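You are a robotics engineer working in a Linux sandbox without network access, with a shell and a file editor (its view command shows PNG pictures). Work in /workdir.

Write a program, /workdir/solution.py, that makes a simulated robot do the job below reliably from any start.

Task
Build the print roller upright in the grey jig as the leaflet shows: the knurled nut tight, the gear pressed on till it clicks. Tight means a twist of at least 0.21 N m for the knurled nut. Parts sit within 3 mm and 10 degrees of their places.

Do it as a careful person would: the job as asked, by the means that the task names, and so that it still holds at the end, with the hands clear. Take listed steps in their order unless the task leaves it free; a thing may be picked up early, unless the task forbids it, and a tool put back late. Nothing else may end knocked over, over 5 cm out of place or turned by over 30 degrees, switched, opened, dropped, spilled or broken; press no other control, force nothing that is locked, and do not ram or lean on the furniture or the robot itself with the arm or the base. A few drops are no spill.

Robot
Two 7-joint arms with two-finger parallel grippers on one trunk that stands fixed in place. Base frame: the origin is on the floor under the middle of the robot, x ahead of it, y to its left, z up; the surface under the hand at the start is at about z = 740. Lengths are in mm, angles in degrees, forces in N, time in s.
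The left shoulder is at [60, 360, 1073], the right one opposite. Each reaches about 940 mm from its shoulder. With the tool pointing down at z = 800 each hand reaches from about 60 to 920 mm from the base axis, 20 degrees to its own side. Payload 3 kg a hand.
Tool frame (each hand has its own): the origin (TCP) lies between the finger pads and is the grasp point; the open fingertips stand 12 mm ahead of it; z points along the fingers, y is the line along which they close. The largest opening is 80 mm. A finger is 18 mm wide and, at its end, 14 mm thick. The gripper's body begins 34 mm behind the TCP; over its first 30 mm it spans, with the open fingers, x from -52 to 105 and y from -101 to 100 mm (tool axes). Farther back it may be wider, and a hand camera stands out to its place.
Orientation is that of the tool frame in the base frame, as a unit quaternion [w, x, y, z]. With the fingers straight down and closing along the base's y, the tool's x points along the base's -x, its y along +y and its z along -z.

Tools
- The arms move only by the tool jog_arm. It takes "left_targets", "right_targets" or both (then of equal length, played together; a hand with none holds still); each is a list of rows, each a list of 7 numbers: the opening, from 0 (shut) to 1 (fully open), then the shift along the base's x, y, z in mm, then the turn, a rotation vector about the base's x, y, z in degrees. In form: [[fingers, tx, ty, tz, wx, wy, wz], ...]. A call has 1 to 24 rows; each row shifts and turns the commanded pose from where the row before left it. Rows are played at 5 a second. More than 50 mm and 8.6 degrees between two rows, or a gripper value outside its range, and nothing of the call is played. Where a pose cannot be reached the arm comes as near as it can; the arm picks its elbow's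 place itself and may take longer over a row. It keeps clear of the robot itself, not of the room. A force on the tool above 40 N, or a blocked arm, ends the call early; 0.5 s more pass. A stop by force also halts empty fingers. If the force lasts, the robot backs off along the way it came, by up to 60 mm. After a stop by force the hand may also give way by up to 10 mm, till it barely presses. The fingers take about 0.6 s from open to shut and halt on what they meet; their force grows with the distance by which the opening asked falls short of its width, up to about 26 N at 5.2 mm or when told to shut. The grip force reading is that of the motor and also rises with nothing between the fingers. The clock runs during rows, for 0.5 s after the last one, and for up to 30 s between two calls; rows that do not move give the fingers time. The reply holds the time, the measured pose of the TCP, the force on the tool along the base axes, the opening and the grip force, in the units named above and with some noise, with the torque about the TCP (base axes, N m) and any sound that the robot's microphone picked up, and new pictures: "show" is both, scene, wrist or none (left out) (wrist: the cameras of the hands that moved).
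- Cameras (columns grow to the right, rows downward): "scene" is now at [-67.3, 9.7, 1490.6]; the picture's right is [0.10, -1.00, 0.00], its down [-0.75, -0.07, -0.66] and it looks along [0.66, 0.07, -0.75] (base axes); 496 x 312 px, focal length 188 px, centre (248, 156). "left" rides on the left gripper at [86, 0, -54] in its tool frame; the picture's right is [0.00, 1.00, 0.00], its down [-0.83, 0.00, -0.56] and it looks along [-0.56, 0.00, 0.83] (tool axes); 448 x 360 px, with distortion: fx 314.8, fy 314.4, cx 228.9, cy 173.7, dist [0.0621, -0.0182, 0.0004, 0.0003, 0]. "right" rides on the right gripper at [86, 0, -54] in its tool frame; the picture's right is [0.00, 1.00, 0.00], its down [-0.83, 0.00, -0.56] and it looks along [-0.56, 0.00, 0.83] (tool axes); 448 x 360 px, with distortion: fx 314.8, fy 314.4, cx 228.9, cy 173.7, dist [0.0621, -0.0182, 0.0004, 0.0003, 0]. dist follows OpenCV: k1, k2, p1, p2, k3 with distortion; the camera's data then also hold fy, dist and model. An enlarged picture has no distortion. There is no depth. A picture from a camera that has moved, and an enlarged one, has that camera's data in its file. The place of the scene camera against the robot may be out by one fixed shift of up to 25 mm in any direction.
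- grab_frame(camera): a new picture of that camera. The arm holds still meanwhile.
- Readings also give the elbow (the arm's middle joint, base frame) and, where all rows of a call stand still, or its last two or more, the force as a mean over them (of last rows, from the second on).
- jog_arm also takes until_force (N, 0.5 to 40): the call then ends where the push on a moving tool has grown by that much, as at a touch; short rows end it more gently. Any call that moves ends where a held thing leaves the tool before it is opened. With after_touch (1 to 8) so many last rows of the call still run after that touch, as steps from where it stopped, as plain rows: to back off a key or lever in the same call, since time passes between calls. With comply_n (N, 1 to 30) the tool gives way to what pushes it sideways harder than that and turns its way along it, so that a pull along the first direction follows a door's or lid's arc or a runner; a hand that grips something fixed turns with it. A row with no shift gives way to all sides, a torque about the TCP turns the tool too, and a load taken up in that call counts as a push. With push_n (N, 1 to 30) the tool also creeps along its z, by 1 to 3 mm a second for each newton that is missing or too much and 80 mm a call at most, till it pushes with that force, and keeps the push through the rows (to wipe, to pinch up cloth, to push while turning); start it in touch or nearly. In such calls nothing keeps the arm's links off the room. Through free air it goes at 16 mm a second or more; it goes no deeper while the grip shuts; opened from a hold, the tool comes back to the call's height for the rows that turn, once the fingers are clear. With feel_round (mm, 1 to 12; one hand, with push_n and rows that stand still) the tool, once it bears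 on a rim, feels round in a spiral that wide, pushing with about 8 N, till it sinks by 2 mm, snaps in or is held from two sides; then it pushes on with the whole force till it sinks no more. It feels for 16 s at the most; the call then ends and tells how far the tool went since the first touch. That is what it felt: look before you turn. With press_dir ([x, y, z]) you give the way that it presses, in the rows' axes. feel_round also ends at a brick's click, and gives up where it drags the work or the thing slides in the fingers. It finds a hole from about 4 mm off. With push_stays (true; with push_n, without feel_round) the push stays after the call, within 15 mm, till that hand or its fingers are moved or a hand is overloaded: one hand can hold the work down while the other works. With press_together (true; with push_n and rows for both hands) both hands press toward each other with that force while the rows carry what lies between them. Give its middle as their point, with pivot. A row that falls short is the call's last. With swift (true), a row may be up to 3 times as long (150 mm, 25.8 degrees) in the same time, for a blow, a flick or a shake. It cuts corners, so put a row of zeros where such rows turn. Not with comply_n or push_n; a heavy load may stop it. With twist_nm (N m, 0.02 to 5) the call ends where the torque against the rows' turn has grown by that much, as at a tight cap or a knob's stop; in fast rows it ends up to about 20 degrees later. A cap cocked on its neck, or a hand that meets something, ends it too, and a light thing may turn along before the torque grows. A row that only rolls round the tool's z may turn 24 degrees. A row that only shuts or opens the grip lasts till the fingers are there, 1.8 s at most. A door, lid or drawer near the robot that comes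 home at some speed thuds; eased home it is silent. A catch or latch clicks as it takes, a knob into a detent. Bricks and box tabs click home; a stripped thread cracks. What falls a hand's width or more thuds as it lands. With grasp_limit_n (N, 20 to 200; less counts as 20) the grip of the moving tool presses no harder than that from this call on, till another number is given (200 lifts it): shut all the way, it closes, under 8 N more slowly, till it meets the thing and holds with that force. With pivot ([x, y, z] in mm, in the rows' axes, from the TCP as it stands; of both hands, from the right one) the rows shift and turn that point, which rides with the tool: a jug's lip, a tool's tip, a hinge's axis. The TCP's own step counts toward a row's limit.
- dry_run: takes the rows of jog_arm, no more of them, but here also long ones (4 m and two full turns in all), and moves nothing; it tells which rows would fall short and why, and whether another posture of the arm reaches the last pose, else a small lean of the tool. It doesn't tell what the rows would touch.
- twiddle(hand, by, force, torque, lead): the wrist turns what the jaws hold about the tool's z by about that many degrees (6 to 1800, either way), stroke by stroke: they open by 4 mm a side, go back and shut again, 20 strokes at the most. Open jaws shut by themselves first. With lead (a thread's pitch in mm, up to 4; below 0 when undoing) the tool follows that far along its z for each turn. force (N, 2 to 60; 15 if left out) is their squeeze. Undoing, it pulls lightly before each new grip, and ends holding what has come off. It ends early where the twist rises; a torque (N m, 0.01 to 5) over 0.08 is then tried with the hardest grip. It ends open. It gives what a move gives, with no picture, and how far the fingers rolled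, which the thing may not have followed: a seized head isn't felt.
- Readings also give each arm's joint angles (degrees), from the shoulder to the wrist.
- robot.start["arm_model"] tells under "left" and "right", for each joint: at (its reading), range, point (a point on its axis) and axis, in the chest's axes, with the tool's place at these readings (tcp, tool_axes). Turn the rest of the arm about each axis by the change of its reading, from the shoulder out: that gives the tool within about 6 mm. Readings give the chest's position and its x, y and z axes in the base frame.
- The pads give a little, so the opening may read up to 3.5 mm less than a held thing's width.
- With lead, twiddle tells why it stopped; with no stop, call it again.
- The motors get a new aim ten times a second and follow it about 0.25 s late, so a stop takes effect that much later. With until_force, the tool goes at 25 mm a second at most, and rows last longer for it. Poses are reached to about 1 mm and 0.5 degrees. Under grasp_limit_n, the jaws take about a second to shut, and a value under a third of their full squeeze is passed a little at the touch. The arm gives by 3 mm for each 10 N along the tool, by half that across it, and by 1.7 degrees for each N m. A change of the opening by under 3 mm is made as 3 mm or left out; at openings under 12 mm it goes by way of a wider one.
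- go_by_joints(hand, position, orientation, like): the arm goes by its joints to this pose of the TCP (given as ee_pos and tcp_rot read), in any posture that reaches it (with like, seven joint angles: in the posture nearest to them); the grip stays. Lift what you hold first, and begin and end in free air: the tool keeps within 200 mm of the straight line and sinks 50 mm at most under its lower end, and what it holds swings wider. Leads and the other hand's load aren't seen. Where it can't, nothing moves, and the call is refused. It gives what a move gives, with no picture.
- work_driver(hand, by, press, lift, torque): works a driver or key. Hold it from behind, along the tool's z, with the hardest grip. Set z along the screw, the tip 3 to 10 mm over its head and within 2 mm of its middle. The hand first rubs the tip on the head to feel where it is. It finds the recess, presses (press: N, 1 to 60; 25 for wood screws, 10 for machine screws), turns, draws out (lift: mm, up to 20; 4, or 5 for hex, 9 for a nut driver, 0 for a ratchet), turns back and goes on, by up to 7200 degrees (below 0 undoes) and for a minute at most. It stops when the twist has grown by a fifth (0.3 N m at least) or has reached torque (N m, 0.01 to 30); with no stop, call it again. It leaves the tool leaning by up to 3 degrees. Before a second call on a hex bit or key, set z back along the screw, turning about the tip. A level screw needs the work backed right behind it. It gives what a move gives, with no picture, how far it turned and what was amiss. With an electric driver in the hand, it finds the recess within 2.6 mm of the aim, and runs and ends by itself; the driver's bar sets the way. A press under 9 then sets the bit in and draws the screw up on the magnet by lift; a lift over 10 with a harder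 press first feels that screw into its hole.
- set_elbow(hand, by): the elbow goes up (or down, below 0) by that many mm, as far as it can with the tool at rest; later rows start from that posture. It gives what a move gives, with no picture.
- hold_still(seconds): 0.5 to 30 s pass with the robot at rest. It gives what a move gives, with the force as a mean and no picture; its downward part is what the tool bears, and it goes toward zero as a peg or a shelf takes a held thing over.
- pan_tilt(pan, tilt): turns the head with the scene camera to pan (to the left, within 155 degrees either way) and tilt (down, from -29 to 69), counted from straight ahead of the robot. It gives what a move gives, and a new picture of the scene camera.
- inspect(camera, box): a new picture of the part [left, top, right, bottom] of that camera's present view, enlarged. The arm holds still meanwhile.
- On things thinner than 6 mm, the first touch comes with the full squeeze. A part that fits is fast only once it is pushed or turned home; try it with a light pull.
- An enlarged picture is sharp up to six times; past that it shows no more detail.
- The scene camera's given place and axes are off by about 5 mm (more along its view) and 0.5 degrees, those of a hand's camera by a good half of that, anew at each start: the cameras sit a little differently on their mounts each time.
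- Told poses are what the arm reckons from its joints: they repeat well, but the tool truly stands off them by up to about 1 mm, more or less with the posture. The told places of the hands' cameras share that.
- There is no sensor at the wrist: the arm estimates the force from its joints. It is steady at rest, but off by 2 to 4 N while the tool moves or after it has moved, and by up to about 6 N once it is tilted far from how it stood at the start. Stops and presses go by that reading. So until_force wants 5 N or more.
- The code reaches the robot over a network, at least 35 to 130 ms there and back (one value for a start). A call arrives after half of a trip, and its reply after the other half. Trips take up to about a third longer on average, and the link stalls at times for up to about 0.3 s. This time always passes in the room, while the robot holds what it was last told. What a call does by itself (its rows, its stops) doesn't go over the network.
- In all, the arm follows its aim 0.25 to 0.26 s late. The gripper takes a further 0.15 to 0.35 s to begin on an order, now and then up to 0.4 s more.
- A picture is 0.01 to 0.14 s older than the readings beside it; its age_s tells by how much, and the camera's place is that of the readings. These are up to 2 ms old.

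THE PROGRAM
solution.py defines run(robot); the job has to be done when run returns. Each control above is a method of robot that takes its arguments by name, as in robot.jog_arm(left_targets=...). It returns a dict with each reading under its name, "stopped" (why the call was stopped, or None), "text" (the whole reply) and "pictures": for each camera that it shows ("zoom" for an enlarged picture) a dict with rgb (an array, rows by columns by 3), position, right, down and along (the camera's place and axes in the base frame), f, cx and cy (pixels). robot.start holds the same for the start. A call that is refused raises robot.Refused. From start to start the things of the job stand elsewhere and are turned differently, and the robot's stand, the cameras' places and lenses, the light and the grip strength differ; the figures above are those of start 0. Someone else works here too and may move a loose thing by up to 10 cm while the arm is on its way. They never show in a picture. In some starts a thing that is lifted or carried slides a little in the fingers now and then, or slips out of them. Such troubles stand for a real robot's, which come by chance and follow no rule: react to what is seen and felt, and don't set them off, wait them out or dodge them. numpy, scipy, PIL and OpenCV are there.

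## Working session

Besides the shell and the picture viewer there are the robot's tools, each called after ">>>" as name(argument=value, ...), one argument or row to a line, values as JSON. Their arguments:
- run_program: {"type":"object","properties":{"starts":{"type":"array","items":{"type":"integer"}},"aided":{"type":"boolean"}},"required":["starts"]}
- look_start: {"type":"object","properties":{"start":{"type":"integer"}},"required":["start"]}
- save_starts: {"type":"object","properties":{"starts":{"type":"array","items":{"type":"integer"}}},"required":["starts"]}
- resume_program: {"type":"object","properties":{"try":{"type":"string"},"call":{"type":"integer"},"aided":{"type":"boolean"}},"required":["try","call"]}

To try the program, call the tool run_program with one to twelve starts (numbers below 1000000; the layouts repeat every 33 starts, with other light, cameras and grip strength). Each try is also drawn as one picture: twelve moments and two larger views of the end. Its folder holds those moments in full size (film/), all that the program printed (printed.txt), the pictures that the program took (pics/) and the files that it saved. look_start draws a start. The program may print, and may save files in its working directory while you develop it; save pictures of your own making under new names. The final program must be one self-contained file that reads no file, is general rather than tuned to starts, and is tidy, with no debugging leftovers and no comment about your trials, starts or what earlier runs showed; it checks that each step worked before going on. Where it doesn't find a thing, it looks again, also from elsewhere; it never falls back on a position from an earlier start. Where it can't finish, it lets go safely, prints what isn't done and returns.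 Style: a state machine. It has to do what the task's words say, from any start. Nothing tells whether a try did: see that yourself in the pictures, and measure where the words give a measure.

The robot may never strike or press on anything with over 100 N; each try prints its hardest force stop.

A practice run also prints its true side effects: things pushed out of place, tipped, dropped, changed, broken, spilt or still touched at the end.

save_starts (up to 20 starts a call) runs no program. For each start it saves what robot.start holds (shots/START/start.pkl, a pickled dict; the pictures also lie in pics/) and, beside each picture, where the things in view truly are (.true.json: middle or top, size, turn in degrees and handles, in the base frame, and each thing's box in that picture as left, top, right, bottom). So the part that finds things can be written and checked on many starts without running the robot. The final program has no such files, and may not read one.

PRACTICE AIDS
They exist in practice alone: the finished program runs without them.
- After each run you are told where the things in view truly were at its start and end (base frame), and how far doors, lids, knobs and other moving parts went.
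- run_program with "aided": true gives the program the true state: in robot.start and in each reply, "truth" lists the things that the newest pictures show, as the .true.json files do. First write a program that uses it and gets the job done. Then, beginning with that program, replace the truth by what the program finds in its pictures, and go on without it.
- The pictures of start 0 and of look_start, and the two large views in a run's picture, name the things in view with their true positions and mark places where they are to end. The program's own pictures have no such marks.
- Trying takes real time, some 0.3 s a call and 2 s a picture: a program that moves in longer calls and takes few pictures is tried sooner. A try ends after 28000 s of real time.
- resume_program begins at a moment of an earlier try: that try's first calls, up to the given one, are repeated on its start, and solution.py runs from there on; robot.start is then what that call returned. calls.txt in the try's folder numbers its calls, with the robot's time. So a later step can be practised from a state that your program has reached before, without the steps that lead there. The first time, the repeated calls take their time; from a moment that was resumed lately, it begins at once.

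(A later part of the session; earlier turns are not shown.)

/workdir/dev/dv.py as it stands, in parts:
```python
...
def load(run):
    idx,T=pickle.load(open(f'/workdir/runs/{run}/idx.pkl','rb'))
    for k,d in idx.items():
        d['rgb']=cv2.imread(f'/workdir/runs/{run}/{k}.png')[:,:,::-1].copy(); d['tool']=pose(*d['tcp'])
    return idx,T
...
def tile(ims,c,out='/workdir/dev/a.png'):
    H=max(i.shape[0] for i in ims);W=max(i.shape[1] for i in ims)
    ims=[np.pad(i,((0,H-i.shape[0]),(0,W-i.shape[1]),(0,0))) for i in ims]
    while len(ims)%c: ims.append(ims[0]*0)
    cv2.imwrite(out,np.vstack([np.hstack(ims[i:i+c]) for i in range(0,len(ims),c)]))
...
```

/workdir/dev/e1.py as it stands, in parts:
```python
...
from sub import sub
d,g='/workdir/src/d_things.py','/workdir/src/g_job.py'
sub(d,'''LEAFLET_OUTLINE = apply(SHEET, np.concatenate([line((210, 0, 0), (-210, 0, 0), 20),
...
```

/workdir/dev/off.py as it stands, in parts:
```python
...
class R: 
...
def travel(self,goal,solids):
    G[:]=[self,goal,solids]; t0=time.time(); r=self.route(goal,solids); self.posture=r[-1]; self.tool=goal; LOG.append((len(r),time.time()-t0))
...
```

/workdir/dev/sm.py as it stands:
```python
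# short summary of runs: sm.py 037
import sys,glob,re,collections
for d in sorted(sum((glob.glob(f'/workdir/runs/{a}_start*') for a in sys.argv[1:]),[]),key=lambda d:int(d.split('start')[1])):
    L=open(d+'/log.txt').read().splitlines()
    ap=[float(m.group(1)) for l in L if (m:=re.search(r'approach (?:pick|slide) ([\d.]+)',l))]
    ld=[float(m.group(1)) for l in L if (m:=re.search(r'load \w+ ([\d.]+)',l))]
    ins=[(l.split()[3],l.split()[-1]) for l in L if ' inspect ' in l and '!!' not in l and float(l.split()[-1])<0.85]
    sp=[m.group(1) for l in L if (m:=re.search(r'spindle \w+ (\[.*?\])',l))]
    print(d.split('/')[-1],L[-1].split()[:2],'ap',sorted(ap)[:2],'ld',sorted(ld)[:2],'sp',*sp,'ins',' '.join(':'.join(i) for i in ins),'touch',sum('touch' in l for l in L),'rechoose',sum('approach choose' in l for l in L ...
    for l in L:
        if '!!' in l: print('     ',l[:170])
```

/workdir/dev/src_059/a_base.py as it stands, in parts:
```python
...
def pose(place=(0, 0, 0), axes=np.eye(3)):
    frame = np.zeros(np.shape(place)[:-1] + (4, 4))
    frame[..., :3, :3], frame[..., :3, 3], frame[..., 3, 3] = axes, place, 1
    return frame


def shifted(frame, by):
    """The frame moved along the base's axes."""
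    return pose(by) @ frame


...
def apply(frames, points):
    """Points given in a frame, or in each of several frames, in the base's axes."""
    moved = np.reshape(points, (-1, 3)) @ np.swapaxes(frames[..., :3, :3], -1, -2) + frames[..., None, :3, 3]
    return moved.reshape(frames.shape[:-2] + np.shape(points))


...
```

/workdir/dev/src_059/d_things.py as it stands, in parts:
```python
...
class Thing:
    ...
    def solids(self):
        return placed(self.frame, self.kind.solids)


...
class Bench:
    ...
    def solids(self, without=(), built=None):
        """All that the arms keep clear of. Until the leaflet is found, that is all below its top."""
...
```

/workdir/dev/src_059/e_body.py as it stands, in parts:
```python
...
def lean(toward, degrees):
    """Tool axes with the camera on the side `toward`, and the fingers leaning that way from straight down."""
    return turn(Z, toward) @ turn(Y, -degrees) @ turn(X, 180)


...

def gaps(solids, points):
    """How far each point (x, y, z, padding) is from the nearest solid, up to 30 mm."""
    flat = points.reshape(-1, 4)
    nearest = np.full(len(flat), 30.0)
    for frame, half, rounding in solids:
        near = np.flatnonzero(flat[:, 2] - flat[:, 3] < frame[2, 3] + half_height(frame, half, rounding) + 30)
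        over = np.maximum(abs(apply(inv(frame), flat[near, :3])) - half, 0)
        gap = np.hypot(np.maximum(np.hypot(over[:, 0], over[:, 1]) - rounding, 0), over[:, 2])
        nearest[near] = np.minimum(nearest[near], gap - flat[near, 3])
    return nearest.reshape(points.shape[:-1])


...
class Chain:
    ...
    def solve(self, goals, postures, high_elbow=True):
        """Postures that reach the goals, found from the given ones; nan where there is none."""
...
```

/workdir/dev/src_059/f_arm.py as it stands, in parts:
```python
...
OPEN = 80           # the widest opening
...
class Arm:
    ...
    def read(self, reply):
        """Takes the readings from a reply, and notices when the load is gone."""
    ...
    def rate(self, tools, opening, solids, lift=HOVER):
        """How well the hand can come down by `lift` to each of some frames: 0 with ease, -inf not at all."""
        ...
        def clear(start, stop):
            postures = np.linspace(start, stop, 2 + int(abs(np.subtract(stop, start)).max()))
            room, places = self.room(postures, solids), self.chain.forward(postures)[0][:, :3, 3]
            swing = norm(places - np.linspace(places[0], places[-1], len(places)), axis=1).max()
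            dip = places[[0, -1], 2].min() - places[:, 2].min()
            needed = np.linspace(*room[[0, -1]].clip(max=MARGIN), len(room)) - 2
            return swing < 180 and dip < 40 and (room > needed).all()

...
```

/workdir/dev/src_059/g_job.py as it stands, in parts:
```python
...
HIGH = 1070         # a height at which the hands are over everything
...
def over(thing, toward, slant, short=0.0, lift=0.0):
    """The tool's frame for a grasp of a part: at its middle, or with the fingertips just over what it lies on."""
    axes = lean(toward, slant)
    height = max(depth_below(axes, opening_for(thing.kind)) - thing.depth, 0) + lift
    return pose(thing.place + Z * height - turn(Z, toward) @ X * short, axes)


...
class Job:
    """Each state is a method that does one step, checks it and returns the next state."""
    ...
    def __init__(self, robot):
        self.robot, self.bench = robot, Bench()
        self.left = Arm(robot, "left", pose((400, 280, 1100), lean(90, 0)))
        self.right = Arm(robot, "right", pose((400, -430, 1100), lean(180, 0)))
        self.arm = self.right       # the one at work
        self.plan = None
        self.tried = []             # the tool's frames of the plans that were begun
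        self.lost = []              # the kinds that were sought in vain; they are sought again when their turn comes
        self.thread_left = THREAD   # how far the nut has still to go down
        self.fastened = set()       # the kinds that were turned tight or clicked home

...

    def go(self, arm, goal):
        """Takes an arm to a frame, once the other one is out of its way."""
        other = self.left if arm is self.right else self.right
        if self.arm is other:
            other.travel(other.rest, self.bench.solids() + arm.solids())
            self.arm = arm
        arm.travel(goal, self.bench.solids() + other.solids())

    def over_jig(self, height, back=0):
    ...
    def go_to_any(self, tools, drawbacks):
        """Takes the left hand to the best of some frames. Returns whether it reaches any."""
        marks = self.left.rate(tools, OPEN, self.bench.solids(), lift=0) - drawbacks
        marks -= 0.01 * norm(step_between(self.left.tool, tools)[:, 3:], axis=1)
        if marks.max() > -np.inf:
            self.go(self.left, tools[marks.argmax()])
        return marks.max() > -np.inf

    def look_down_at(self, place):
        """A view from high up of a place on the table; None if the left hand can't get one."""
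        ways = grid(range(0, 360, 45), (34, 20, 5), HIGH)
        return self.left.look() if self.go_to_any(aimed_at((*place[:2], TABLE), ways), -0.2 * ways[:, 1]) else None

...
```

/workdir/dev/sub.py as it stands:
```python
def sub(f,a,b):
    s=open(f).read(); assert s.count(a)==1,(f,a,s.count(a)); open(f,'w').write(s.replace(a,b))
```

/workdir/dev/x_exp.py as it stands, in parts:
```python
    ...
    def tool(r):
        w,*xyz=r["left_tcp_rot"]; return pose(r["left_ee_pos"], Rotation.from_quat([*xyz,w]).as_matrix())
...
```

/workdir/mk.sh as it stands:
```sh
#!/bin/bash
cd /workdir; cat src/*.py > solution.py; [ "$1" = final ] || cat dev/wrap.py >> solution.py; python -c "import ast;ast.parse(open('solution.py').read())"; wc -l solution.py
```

```bash
cd /workdir && grep -n -B6 -A6 "refused" runs/059_start206/log.txt | cut -c1-330 | head -70; grep -c refused runs/05[0-9]_*/log.txt | grep -v ':0'
```

```text
37-77 198s     travel left 3 [765.  138.1 966.6] [ 6 37  4 84 43 58 76] [ 1  0 -1  0  0  0  0] 0.2
38-79 200s   load True 0.77 [-5.6  0.  10.8] [765.3 134.8 954.9] az-90.2 up[ 0.4 -0.7 57.3] 
39-82 209s     feel 1.7 [765.2 139.7 835.4]
40-85 214s     travel left 2 [764.7 155.4 966.2] [ 4 37  5 85 44 58 74] [ 0  0 -1  0  1  0  0] 0.1
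41-87 216s   inspect 2 [765.3 135.1 780.5] az-89.8 up[ 0.   0.  57.3] 1.0
42-87 216s choose 2 read_print ('red ring', 'left', 'mount', -0.5, '[ 377.7 -103.8  757. ] az-122.8 up[-20.  -30.9 -43.9]') 10 2.1
43:87 216s !! refused go_by_joints it found no way there; nothing moved {'position': array([ 414.8, -250.2,  950. ]), 'like': array([  45.6,   45.3,   22.8,   69.8,  -18.6,   80. , -186.2])}
44:88 222s !! refused go_by_joints it found no way there; nothing moved {'position': array([ 414.8, -250.2,  950. ]), 'like': array([  45.6,   45.3,   22.8,   69.8,  -18.6,   80. , -186.2])}
45:89 224s !! refused go_by_joints it found no way there; nothing moved {'position': array([ 414.8, -250.2,  950. ]), 'like': array([  45.6,   45.3,   22.8,   69.8,  -18.6,   80. , -186.2])}
46:90 226s !! refused go_by_joints it found no way there; nothing moved {'position': array([ 414.8, -250.2,  950. ]), 'like': array([  45.6,   45.3,   22.8,   69.8,  -18.6,   80. , -186.2])}
47-91 227s choose 2 read_print ('red ring', 'left', 'mount', -0.5, '[ 377.7 -103.8  757. ] az-122.8 up[-20.  -30.9 -43.9]') 10 2.0
48-92 231s     travel left 2 [ 475.1 -218.4  950.3] [  45   45   13   66   -8   80 -170] [-1  0  1  0 -1  0  0] 0.1
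49-94 232s    fallen read_print red ring 0.94 flat 0.96 [ 376.5 -105.6  750.5] az-33.4 up[-1.   0.4 57.3] fern 0.57 0.39 
50-94 232s choose 2 approach ('red ring', 'left', 'mount', -0.5, '[ 377.7 -103.8  757. ] az-122.8 up[-20.  -30.9 -43.9]') 10 2.3
51-95 242s     travel left 2 [ 377.  -103.4  827. ] [ 28  27  21 125  61  33  50] [0 0 0 0 0 0 0] 0.2
52-99 247s   approach pick 0.85 [ 375.4 -106.1  750. ] az-33.1 up[ 0.   0.  57.3] 
--
95-182 404s    fallen read_print red ring 0.95 flat 0.99 [625.6  80.5 750.9] az-16.6 up[ 0.2  0.9 57.3] fern 0.73 0.49 
96-182 404s choose 6 approach ('red ring', 'left', 'mount', -2.7, '[625.5  78.7 757. ] az73.0 up[ 10.8  35.2 -43.9]') 6 0.9
97-183 410s     travel left 2 [625.4  78.7 826.6] [ 33  42   3  95 -44  65 -44] [0 0 0 0 0 0 0] 0.2
98-187 416s   approach pick 0.85 [625.6  80.7 750. ] az-16.4 up[ 0.   0.  57.3] 
99-188 419s     feel 1.0 [624.9  78.7 756. ]
100-189 421s     grip 51.0 [-2.2  0.   5.9]
101:190 422s !! refused go_by_joints it found no way there; nothing moved {'position': array([ 765.4,  137.8, 1045.9]), 'like': array([ 5.9, 33. ,  4.4, 81. , 41.5, 65. , 81.9])}
102-193 428s     travel left 3 [765.5 137.5 966.5] [ 4 38  6 84 42 58 76] [0 0 0 0 0 0 0] 0.2
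103-195 430s   load True 0.92 [-1.4  0.   5.1] [765.6 135.5 961.3] az-89.7 up[ 0.3 -0.2 57.3] 
104-198 437s     feel 0.7 [765.1 138.2 858.9]
105-201 442s     travel left 2 [765.9 155.3 965.6] [ 3 37  6 84 43 59 75] [0 0 0 0 0 0 0] 0.1
106-203 443s   inspect 7 [765.2 135.5 853.1] az-89.8 up[ 0.   0.  57.3] 1.0
107-203 443s choose 7 approach ('white spacer', 'left', 'mount', -1.8, '[613.8 248.3 757. ] az15.0 up[ 35.6   9.5 -43.9]') 5 0.9
108-205 450s     travel left 3 [613.7 248.2 827.3] [   8   24    1  126 -118   18  -41] [ 1  0 -1  0  0  0  0] 0.4
109-209 455s   approach pick 1.0 [615.4 249.  744.5] az0.0 up[ 0.   0.  57.3] 
110-210 458s     feel 0.4 [613.4 248.4 757.4]
111-211 460s     grip 34.3 [-6.6 -0.2 11.3]
112:212 462s !! refused go_by_joints it found no way there; nothing moved {'position': array([ 765.2,  138. , 1047.4]), 'like': array([ 5.9, 32.9,  4.4, 81.1, 41.5, 65. , 82.1])}
113-215 470s     travel left 3 [765.1 137.1 967.6] [ 4 37  6 84 42 58 76] [0 0 0 0 0 0 0] 0.5
114-217 472s   load True 0.85 [-6.4 -0.  11.2] [765.1 135.2 954.7] az-90.0 up[-0.3  0.1 57.3] 
115-219 478s     feel 1.2 [765.6 138.5 879.6]
116-222 482s     travel left 2 [765.6 155.1 965.6] [ 3 37  6 84 43 59 75] [0 0 0 0 0 0 0] 0.1
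117-224 484s   inspect 8 [765.3 136.2 866.3] az-89.8 up[ 0.   0.  57.3] 1.0
118-224 484s choose 8 read_print ('blue ring', 'left', 'mount', -1.2, '[595.2 -45.2 757. ] az-75.8 up[  9.1 -35.7 -43.9]') 4 1.0
runs/051_start52/log.txt:1
runs/051_start59/log.txt:3
runs/051_start66/log.txt:3
runs/059_start203/log.txt:3
runs/059_start206/log.txt:6
runs/059_start209/log.txt:1
```

```bash
cd /workdir && python - <<'E'
exec(open('/workdir/dev/dv.py').read())
tile([cv2.imread(f'/workdir/shots/{s}/pics/000_scene.png') for s in (0,1,2,3,4,5,6,7,8,9,10,11)],3)
E
```

```text
(no output)
```

View /workdir/dev/a.png

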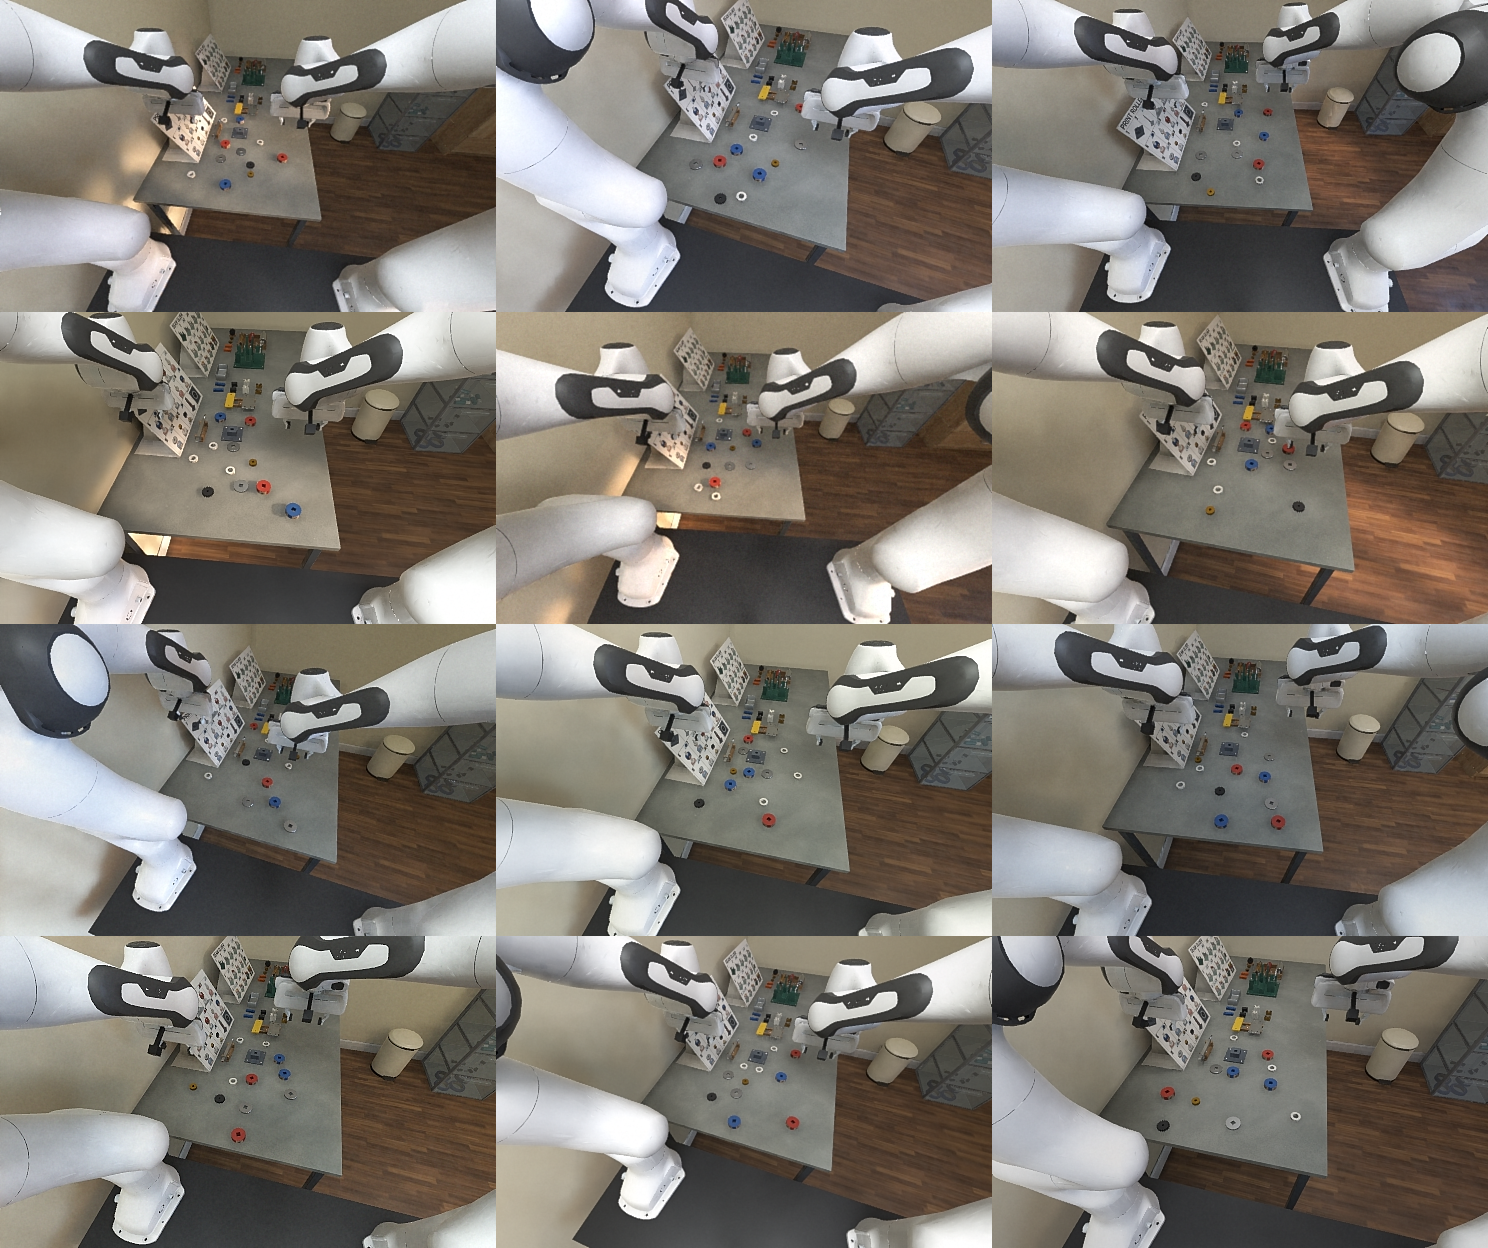

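```bash
cd /workdir && python - <<'E'
import sys; sys.path.insert(0,'dev')
from sub import sub
sub('src/e_body.py','''def gaps(solids, points):
    """How far each point (x, y, z, padding) is from the nearest solid, up to 30 mm."""
''','''def beyond(first, second):
    """The distance from a corner's inside, given those beyond each of its two faces."""
    return np.hypot(first.clip(0), second.clip(0)) + np.maximum(first, second).clip(max=0)


def gaps(solids, points):
    """How far each point (x, y, z, padding) is from the nearest solid, up to 30 mm; below 0 inside one."""
''')
sub('src/e_body.py','''        over = np.maximum(abs(apply(inv(frame), flat[near, :3])) - half, 0)
        gap = np.hypot(np.maximum(np.hypot(over[:, 0], over[:, 1]) - rounding, 0), over[:, 2])
        nearest[near] = np.minimum(nearest[near], gap - flat[near, 3])
''','''        x, y, z = (abs(apply(inv(frame), flat[near, :3])) - half).T
        nearest[near] = np.minimum(nearest[near], beyond(beyond(x, y) - rounding, z) - flat[near, 3])
''')
sub('src/g_job.py','pose((400, -430, 1100), lean(180, 0))','pose((380, -560, 1100), lean(180, 0))')
sub('src/g_job.py','''    def go(self, arm, goal):
        """Takes an arm to a frame, once the other one is out of its way."""
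''','''    def make_way_for(self, arm):
        """Takes the other arm to its rest. Returns all that this one has to keep clear of then."""
''')
sub('src/g_job.py','''        arm.travel(goal, self.bench.solids() + other.solids())
''','''        return self.bench.solids() + other.solids()

    def go(self, arm, goal):
        arm.travel(goal, self.make_way_for(arm))
''')
sub('src/g_job.py','self.left.rate(tools, OPEN, self.bench.solids(), lift=0) - drawbacks','self.left.rate(tools, OPEN, self.make_way_for(self.left), lift=0) - drawbacks')
E
cat > dev/t4.py <<'E'
# start-up routes offline
from off import *
S=sorted(int(os.path.basename(d)) for d in glob.glob('/workdir/shots/*'))[int(sys.argv[1])::2]
for s in S:
    r=R(); r.start=pickle.load(open(f'/workdir/shots/{s}/start.pkl','rb')); j=Job(r); LOG.clear()
    for a in (j.left,j.right):
        a.tool=shifted(a.tool,Z*max(HIGH-a.tool[2,3],0)); a.posture=a.chain.solve(a.tool[None],a.posture[None],high_elbow=False)[0]; a.look=lambda:1
    try:
        res=[j.look_down_at(p) for p in j.STATIONS[:2]]
        if not all(res) or max(l[0] for l in LOG)>2: print(s,res,[l[0] for l in LOG],flush=True)
    except Trouble as e: print(s,e,flush=True)
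print('done')
E
cd dev && (OMP_NUM_THREADS=1 python t4.py 0 > /tmp/a0 & OMP_NUM_THREADS=1 python t4.py 1 > /tmp/a1; wait; cat /tmp/a0 /tmp/a1)
```

```text
done
done
```

```bash
cd /workdir && awk 'length>120' src/*.py; ./mk.sh
```

```text
1500 solution.py
```

>>> run_program(
  starts=[200,217,377,322,323,390],
  aided=true,
)

```text
start 200: the program ran to its end; ended at 977 s after 416 calls; force stops 0; side effects: none; picture: runs/066_start200/film.png
truly, at the start (base frame, mm): square spindle middle [713.0, 270.0, 769.0], turned 0.0 degrees; bearer disc middle [504.0, 57.0, 744.0], turned -8.0 degrees; red print ring middle [441.0, -48.0, 750.0], turned -29.0 degrees; white spacer middle [359.0, -51.0, 744.0], turned 65.0 degrees; blue print ring middle [805.0, 66.0, 750.0], turned 92.0 degrees; white spacer middle [571.0, 63.0, 744.0], turned 106.0 degrees; red print ring middle [822.0, -105.0, 750.0], turned 176.0 degrees; white spacer middle [884.0, 281.0, 744.0], turned -135.0 degrees; blue print ring middle [625.0, -78.0, 750.0], turned 10.0 degrees; bearer disc middle [488.0, 233.0, 744.0], turned 8.0 degrees; knurled nut middle [290.0, 156.0, 746.0], turned 14.0 degrees; black drive gear middle [363.0, 232.0, 745.0], turned -33.0 degrees; leaflet middle [601.0, 421.0, 873.0], turned -1.0 degrees
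truly, at the end (base frame, mm): square spindle middle [715.0, 135.0, 840.0], turned -1.0 degrees; bearer disc middle [715.0, 135.0, 895.0], turned -5.0 degrees; red print ring middle [715.0, 135.0, 794.0], turned -2.0 degrees; blue print ring middle [715.0, 135.0, 823.0], turned 178.0 degrees; red print ring middle [715.0, 135.0, 852.0], turned 177.0 degrees; blue print ring middle [715.0, 135.0, 881.0], turned 86.0 degrees; bearer disc middle [715.0, 135.0, 780.0], turned -1.0 degrees; knurled nut middle [715.0, 135.0, 905.0], turned 153.0 degrees; black drive gear middle [715.0, 135.0, 921.0], turned 124.0 degrees; leaflet middle [601.0, 421.0, 873.0], turned -1.0 degrees
set_aside: the gear slipped out of the fingers
The print roller is built.

start 217: the program ran to its end; ended at 1081 s after 440 calls; force stops 0; side effects: none; picture: runs/066_start217/film.png
truly, at the start (base frame, mm): square spindle middle [813.0, 420.0, 769.0], turned 0.0 degrees; bearer disc middle [626.0, 340.0, 744.0], turned -98.0 degrees; red print ring middle [437.0, 211.0, 750.0], turned 38.0 degrees; white spacer middle [380.0, 324.0, 744.0], turned -114.0 degrees; blue print ring middle [923.0, 196.0, 750.0], turned 99.0 degrees; white spacer middle [541.0, 318.0, 744.0], turned 119.0 degrees; red print ring middle [761.0, 356.0, 750.0], turned -145.0 degrees; white spacer middle [940.0, 371.0, 744.0], turned -34.0 degrees; blue print ring middle [707.0, 271.0, 750.0], turned -172.0 degrees; bearer disc middle [660.0, 178.0, 744.0], turned 20.0 degrees; knurled nut middle [724.0, 88.0, 746.0], turned -119.0 degrees; black drive gear middle [535.0, 528.0, 745.0], turned 172.0 degrees
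truly, at the end (base frame, mm): square spindle middle [815.0, 285.0, 840.0], turned 1.0 degrees; bearer disc middle [815.0, 285.0, 780.0], turned -89.0 degrees; red print ring middle [815.0, 285.0, 794.0], turned 0.0 degrees; blue print ring middle [815.0, 285.0, 823.0], turned 90.0 degrees; red print ring middle [815.0, 285.0, 852.0], turned 89.0 degrees; blue print ring middle [815.0, 285.0, 881.0], turned 178.0 degrees; bearer disc middle [815.0, 285.0, 895.0], turned -2.0 degrees; knurled nut middle [815.0, 285.0, 905.0], turned -100.0 degrees; black drive gear middle [815.0, 285.0, 921.0], turned 52.0 degrees
mount: the knurled nut slipped out of the fingers
The print roller is built.

start 377: the program ran to its end; ended at 898 s after 381 calls; force stops 0; side effects: none; picture: runs/066_start377/film.png
truly, at the start (base frame, mm): square spindle middle [763.0, 320.0, 769.0], turned 0.0 degrees; bearer disc middle [423.0, -19.0, 744.0], turned -2.0 degrees; red print ring middle [785.0, -27.0, 750.0], turned 40.0 degrees; white spacer middle [320.0, 224.0, 744.0], turned 147.0 degrees; blue print ring middle [563.0, 8.0, 750.0], turned 22.0 degrees; white spacer middle [632.0, 331.0, 744.0], turned 173.0 degrees; red print ring middle [737.0, 80.0, 750.0], turned -133.0 degrees; white spacer middle [858.0, 124.0, 744.0], turned -70.0 degrees; blue print ring middle [648.0, 84.0, 750.0], turned 44.0 degrees; bearer disc middle [437.0, 210.0, 744.0], turned -10.0 degrees; knurled nut middle [845.0, 276.0, 746.0], turned 179.0 degrees; black drive gear middle [434.0, 335.0, 745.0], turned -85.0 degrees; leaflet middle [765.0, 479.0, 873.0], turned 0.0 degrees
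truly, at the end (base frame, mm): square spindle middle [765.0, 185.0, 840.0], turned 1.0 degrees; bearer disc middle [765.0, 185.0, 780.0], turned 1.0 degrees; red print ring middle [765.0, 185.0, 852.0], turned 91.0 degrees; blue print ring middle [765.0, 185.0, 823.0], turned 1.0 degrees; red print ring middle [765.0, 185.0, 794.0], turned -89.0 degrees; blue print ring middle [765.0, 185.0, 881.0], turned 89.0 degrees; bearer disc middle [765.0, 185.0, 895.0], turned -1.0 degrees; knurled nut middle [765.0, 185.0, 905.0], turned 137.0 degrees; black drive gear middle [765.0, 185.0, 921.0], turned 71.0 degrees
approach: the white spacer isn't where it was
The print roller is built.

start 322: the program ran to its end; ended at 951 s after 405 calls; force stops 0; side effects: none; picture: runs/066_start322/film.png
truly, at the start (base frame, mm): square spindle middle [713.0, 270.0, 769.0], turned 0.0 degrees; bearer disc middle [323.0, 200.0, 744.0], turned 168.0 degrees; red print ring middle [598.0, 19.0, 750.0], turned -34.0 degrees; white spacer middle [614.0, 140.0, 744.0], turned 65.0 degrees; blue print ring middle [808.0, 64.0, 750.0], turned 131.0 degrees; white spacer middle [692.0, 211.0, 744.0], turned -147.0 degrees; red print ring middle [774.0, -27.0, 750.0], turned 63.0 degrees; white spacer middle [559.0, 258.0, 744.0], turned -36.0 degrees; blue print ring middle [819.0, 168.0, 750.0], turned -134.0 degrees; bearer disc middle [536.0, 134.0, 744.0], turned -43.0 degrees; knurled nut middle [355.0, -20.0, 746.0], turned -121.0 degrees; black drive gear middle [467.0, 303.0, 745.0], turned 111.0 degrees; leaflet middle [797.0, 402.0, 873.0], turned -1.0 degrees
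truly, at the end (base frame, mm): square spindle middle [715.0, 135.0, 840.0], turned 1.0 degrees; bearer disc middle [715.0, 135.0, 780.0], turned -180.0 degrees; red print ring middle [715.0, 135.0, 794.0], turned 0.0 degrees; blue print ring middle [715.0, 135.0, 881.0], turned 177.0 degrees; red print ring middle [715.0, 135.0, 852.0], turned 88.0 degrees; blue print ring middle [715.0, 135.0, 823.0], turned -91.0 degrees; bearer disc middle [715.0, 135.0, 895.0], turned -3.0 degrees; knurled nut middle [715.0, 135.0, 905.0], turned -170.0 degrees; black drive gear middle [715.0, 135.0, 921.0], turned -92.0 degrees
The print roller is built.

start 323: the program ran to its end; ended at 1009 s after 397 calls; force stops 0; side effects: none; picture: runs/066_start323/film.png
truly, at the start (base frame, mm): square spindle middle [763.0, 270.0, 769.0], turned 0.0 degrees; bearer disc middle [619.0, 62.0, 744.0], turned 9.0 degrees; red print ring middle [502.0, 206.0, 750.0], turned -123.0 degrees; white spacer middle [622.0, -50.0, 744.0], turned 34.0 degrees; blue print ring middle [485.0, -89.0, 750.0], turned -117.0 degrees; white spacer middle [425.0, 307.0, 744.0], turned 134.0 degrees; red print ring middle [816.0, 29.0, 750.0], turned -27.0 degrees; white spacer middle [935.0, 276.0, 744.0], turned 85.0 degrees; blue print ring middle [600.0, 164.0, 750.0], turned 106.0 degrees; bearer disc middle [694.0, 211.0, 744.0], turned 174.0 degrees; knurled nut middle [484.0, 118.0, 746.0], turned -82.0 degrees; black drive gear middle [398.0, 17.0, 745.0], turned 151.0 degrees; leaflet middle [765.0, 429.0, 873.0], turned 0.0 degrees
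truly, at the end (base frame, mm): square spindle middle [765.0, 135.0, 840.0], turned 1.0 degrees; bearer disc middle [765.0, 135.0, 780.0], turned -88.0 degrees; red print ring middle [765.0, 135.0, 852.0], turned -90.0 degrees; blue print ring middle [765.0, 135.0, 881.0], turned -90.0 degrees; red print ring middle [765.0, 135.0, 794.0], turned 1.0 degrees; blue print ring middle [765.0, 134.0, 823.0], turned 91.0 degrees; bearer disc middle [765.0, 135.0, 895.0], turned -1.0 degrees; knurled nut middle [765.0, 135.0, 905.0], turned 87.0 degrees; black drive gear middle [765.0, 135.0, 921.0], turned -20.0 degrees
The print roller is built.

start 390: the program ran to its end; ended at 916 s after 399 calls; force stops 0; side effects: none; picture: runs/066_start390/film.png
truly, at the start (base frame, mm): square spindle middle [713.0, 320.0, 769.0], turned 0.0 degrees; bearer disc middle [466.0, 67.0, 744.0], turned -111.0 degrees; red print ring middle [316.0, 403.0, 750.0], turned -91.0 degrees; white spacer middle [509.0, 330.0, 744.0], turned 133.0 degrees; blue print ring middle [577.0, 163.0, 750.0], turned 97.0 degrees; white spacer middle [660.0, 260.0, 744.0], turned -48.0 degrees; red print ring middle [838.0, 92.0, 750.0], turned 0.0 degrees; white spacer middle [855.0, 8.0, 744.0], turned 141.0 degrees; blue print ring middle [675.0, 42.0, 750.0], turned -18.0 degrees; bearer disc middle [336.0, 37.0, 744.0], turned -6.0 degrees; knurled nut middle [436.0, 448.0, 746.0], turned 116.0 degrees; black drive gear middle [549.0, 240.0, 745.0], turned 32.0 degrees; leaflet middle [715.0, 479.0, 873.0], turned 0.0 degrees
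truly, at the end (base frame, mm): square spindle middle [715.0, 185.0, 840.0], turned 0.0 degrees; bearer disc middle [715.0, 185.0, 895.0], turned -94.0 degrees; red print ring middle [715.0, 184.0, 794.0], turned -180.0 degrees; blue print ring middle [715.0, 184.0, 823.0], turned 90.0 degrees; red print ring middle [715.0, 184.0, 852.0], turned 89.0 degrees; blue print ring middle [715.0, 185.0, 881.0], turned -2.0 degrees; bearer disc middle [715.0, 184.0, 780.0], turned 0.0 degrees; knurled nut middle [715.0, 185.0, 905.0], turned 8.0 degrees; black drive gear middle [715.0, 185.0, 921.0], turned 16.0 degrees
The print roller is built.
```

```bash
cd /workdir; rm -rf dev/src_066; cp -r src dev/src_066; python dev/sm.py 066 | cut -c1-260 | uniq | head -40
```

```text
066_start200 ['416', '977s'] ap [0.9, 0.93] ld [0.83, 0.85] sp [0.95, 0.85] ins 1:0.77 touch 1 rechoose 0 tw 7 6 heard ['snap']
      381 915s !! feel the gear slipped out of the fingers
066_start217 ['439', '1081s'] ap [0.89, 0.9] ld [0.82, 0.87] sp [0.95, 0.84] ins  touch 1 rechoose 0 tw 7 6 heard ['thud', 'snap']
      235 529s !! refused go_by_joints it found no way there; nothing moved {'position': array([ 814.6,  169.2, 1046.4]), 'like': array([ 4.5, 44. ,  1.8, 62.7, 40.3, 73.4, 83.
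      339 715s !! travel the knurled nut slipped out of the fingers
066_start322 ['405', '951s'] ap [0.86, 0.91] ld [0.75, 0.75] sp [0.81, 0.75] ins 1:0.79 touch 1 rechoose 0 tw 7 6 heard ['snap']
066_start323 ['393', '1009s'] ap [0.84, 0.91] ld [0.82, 0.86] sp [0.95, 0.83] ins 1:0.67 touch 2 rechoose 0 tw 7 6 heard ['snap']
      78 195s !! refused go_by_joints it found no way there; nothing moved {'position': array([764.8, 136.3, 966.3]), 'like': array([ 5.2, 37.8,  6.4, 84.5, 42.7, 57.9, 76.9])}
      224 506s !! refused go_by_joints it found no way there; nothing moved {'position': array([764.7, 136.4, 967.8]), 'like': array([ 5.1, 37.8,  6.4, 84.3, 42.9, 58.4, 76.6])
      224 506s !! refused go_by_joints it found no way there; nothing moved {'position': array([838.2, 212.2, 994.8]), 'like': array([  5.7,  40.4,   5.2,  75.7,   6. ,  47.5, 
      283 627s !! refused go_by_joints it found no way there; nothing moved {'position': array([ 765.8,  137. , 1046.9]), 'like': array([ 6. , 33.3,  4.4, 80.4, 41.4, 65.5, 81.
066_start377 ['381', '898s'] ap [0.74, 0.88] ld [0.81, 0.85] sp [0.91, 0.81] ins 1:0.81 touch 1 rechoose 0 tw 7 6 heard ['snap']
      128 286s !! approach the white spacer isn't where it was
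066_start390 ['399', '916s'] ap [0.93, 0.95] ld [0.82, 0.83] sp [0.94, 0.77] ins 1:0.81 10:0.83 touch 2 rechoose 0 tw 7 6 heard ['snap']
```

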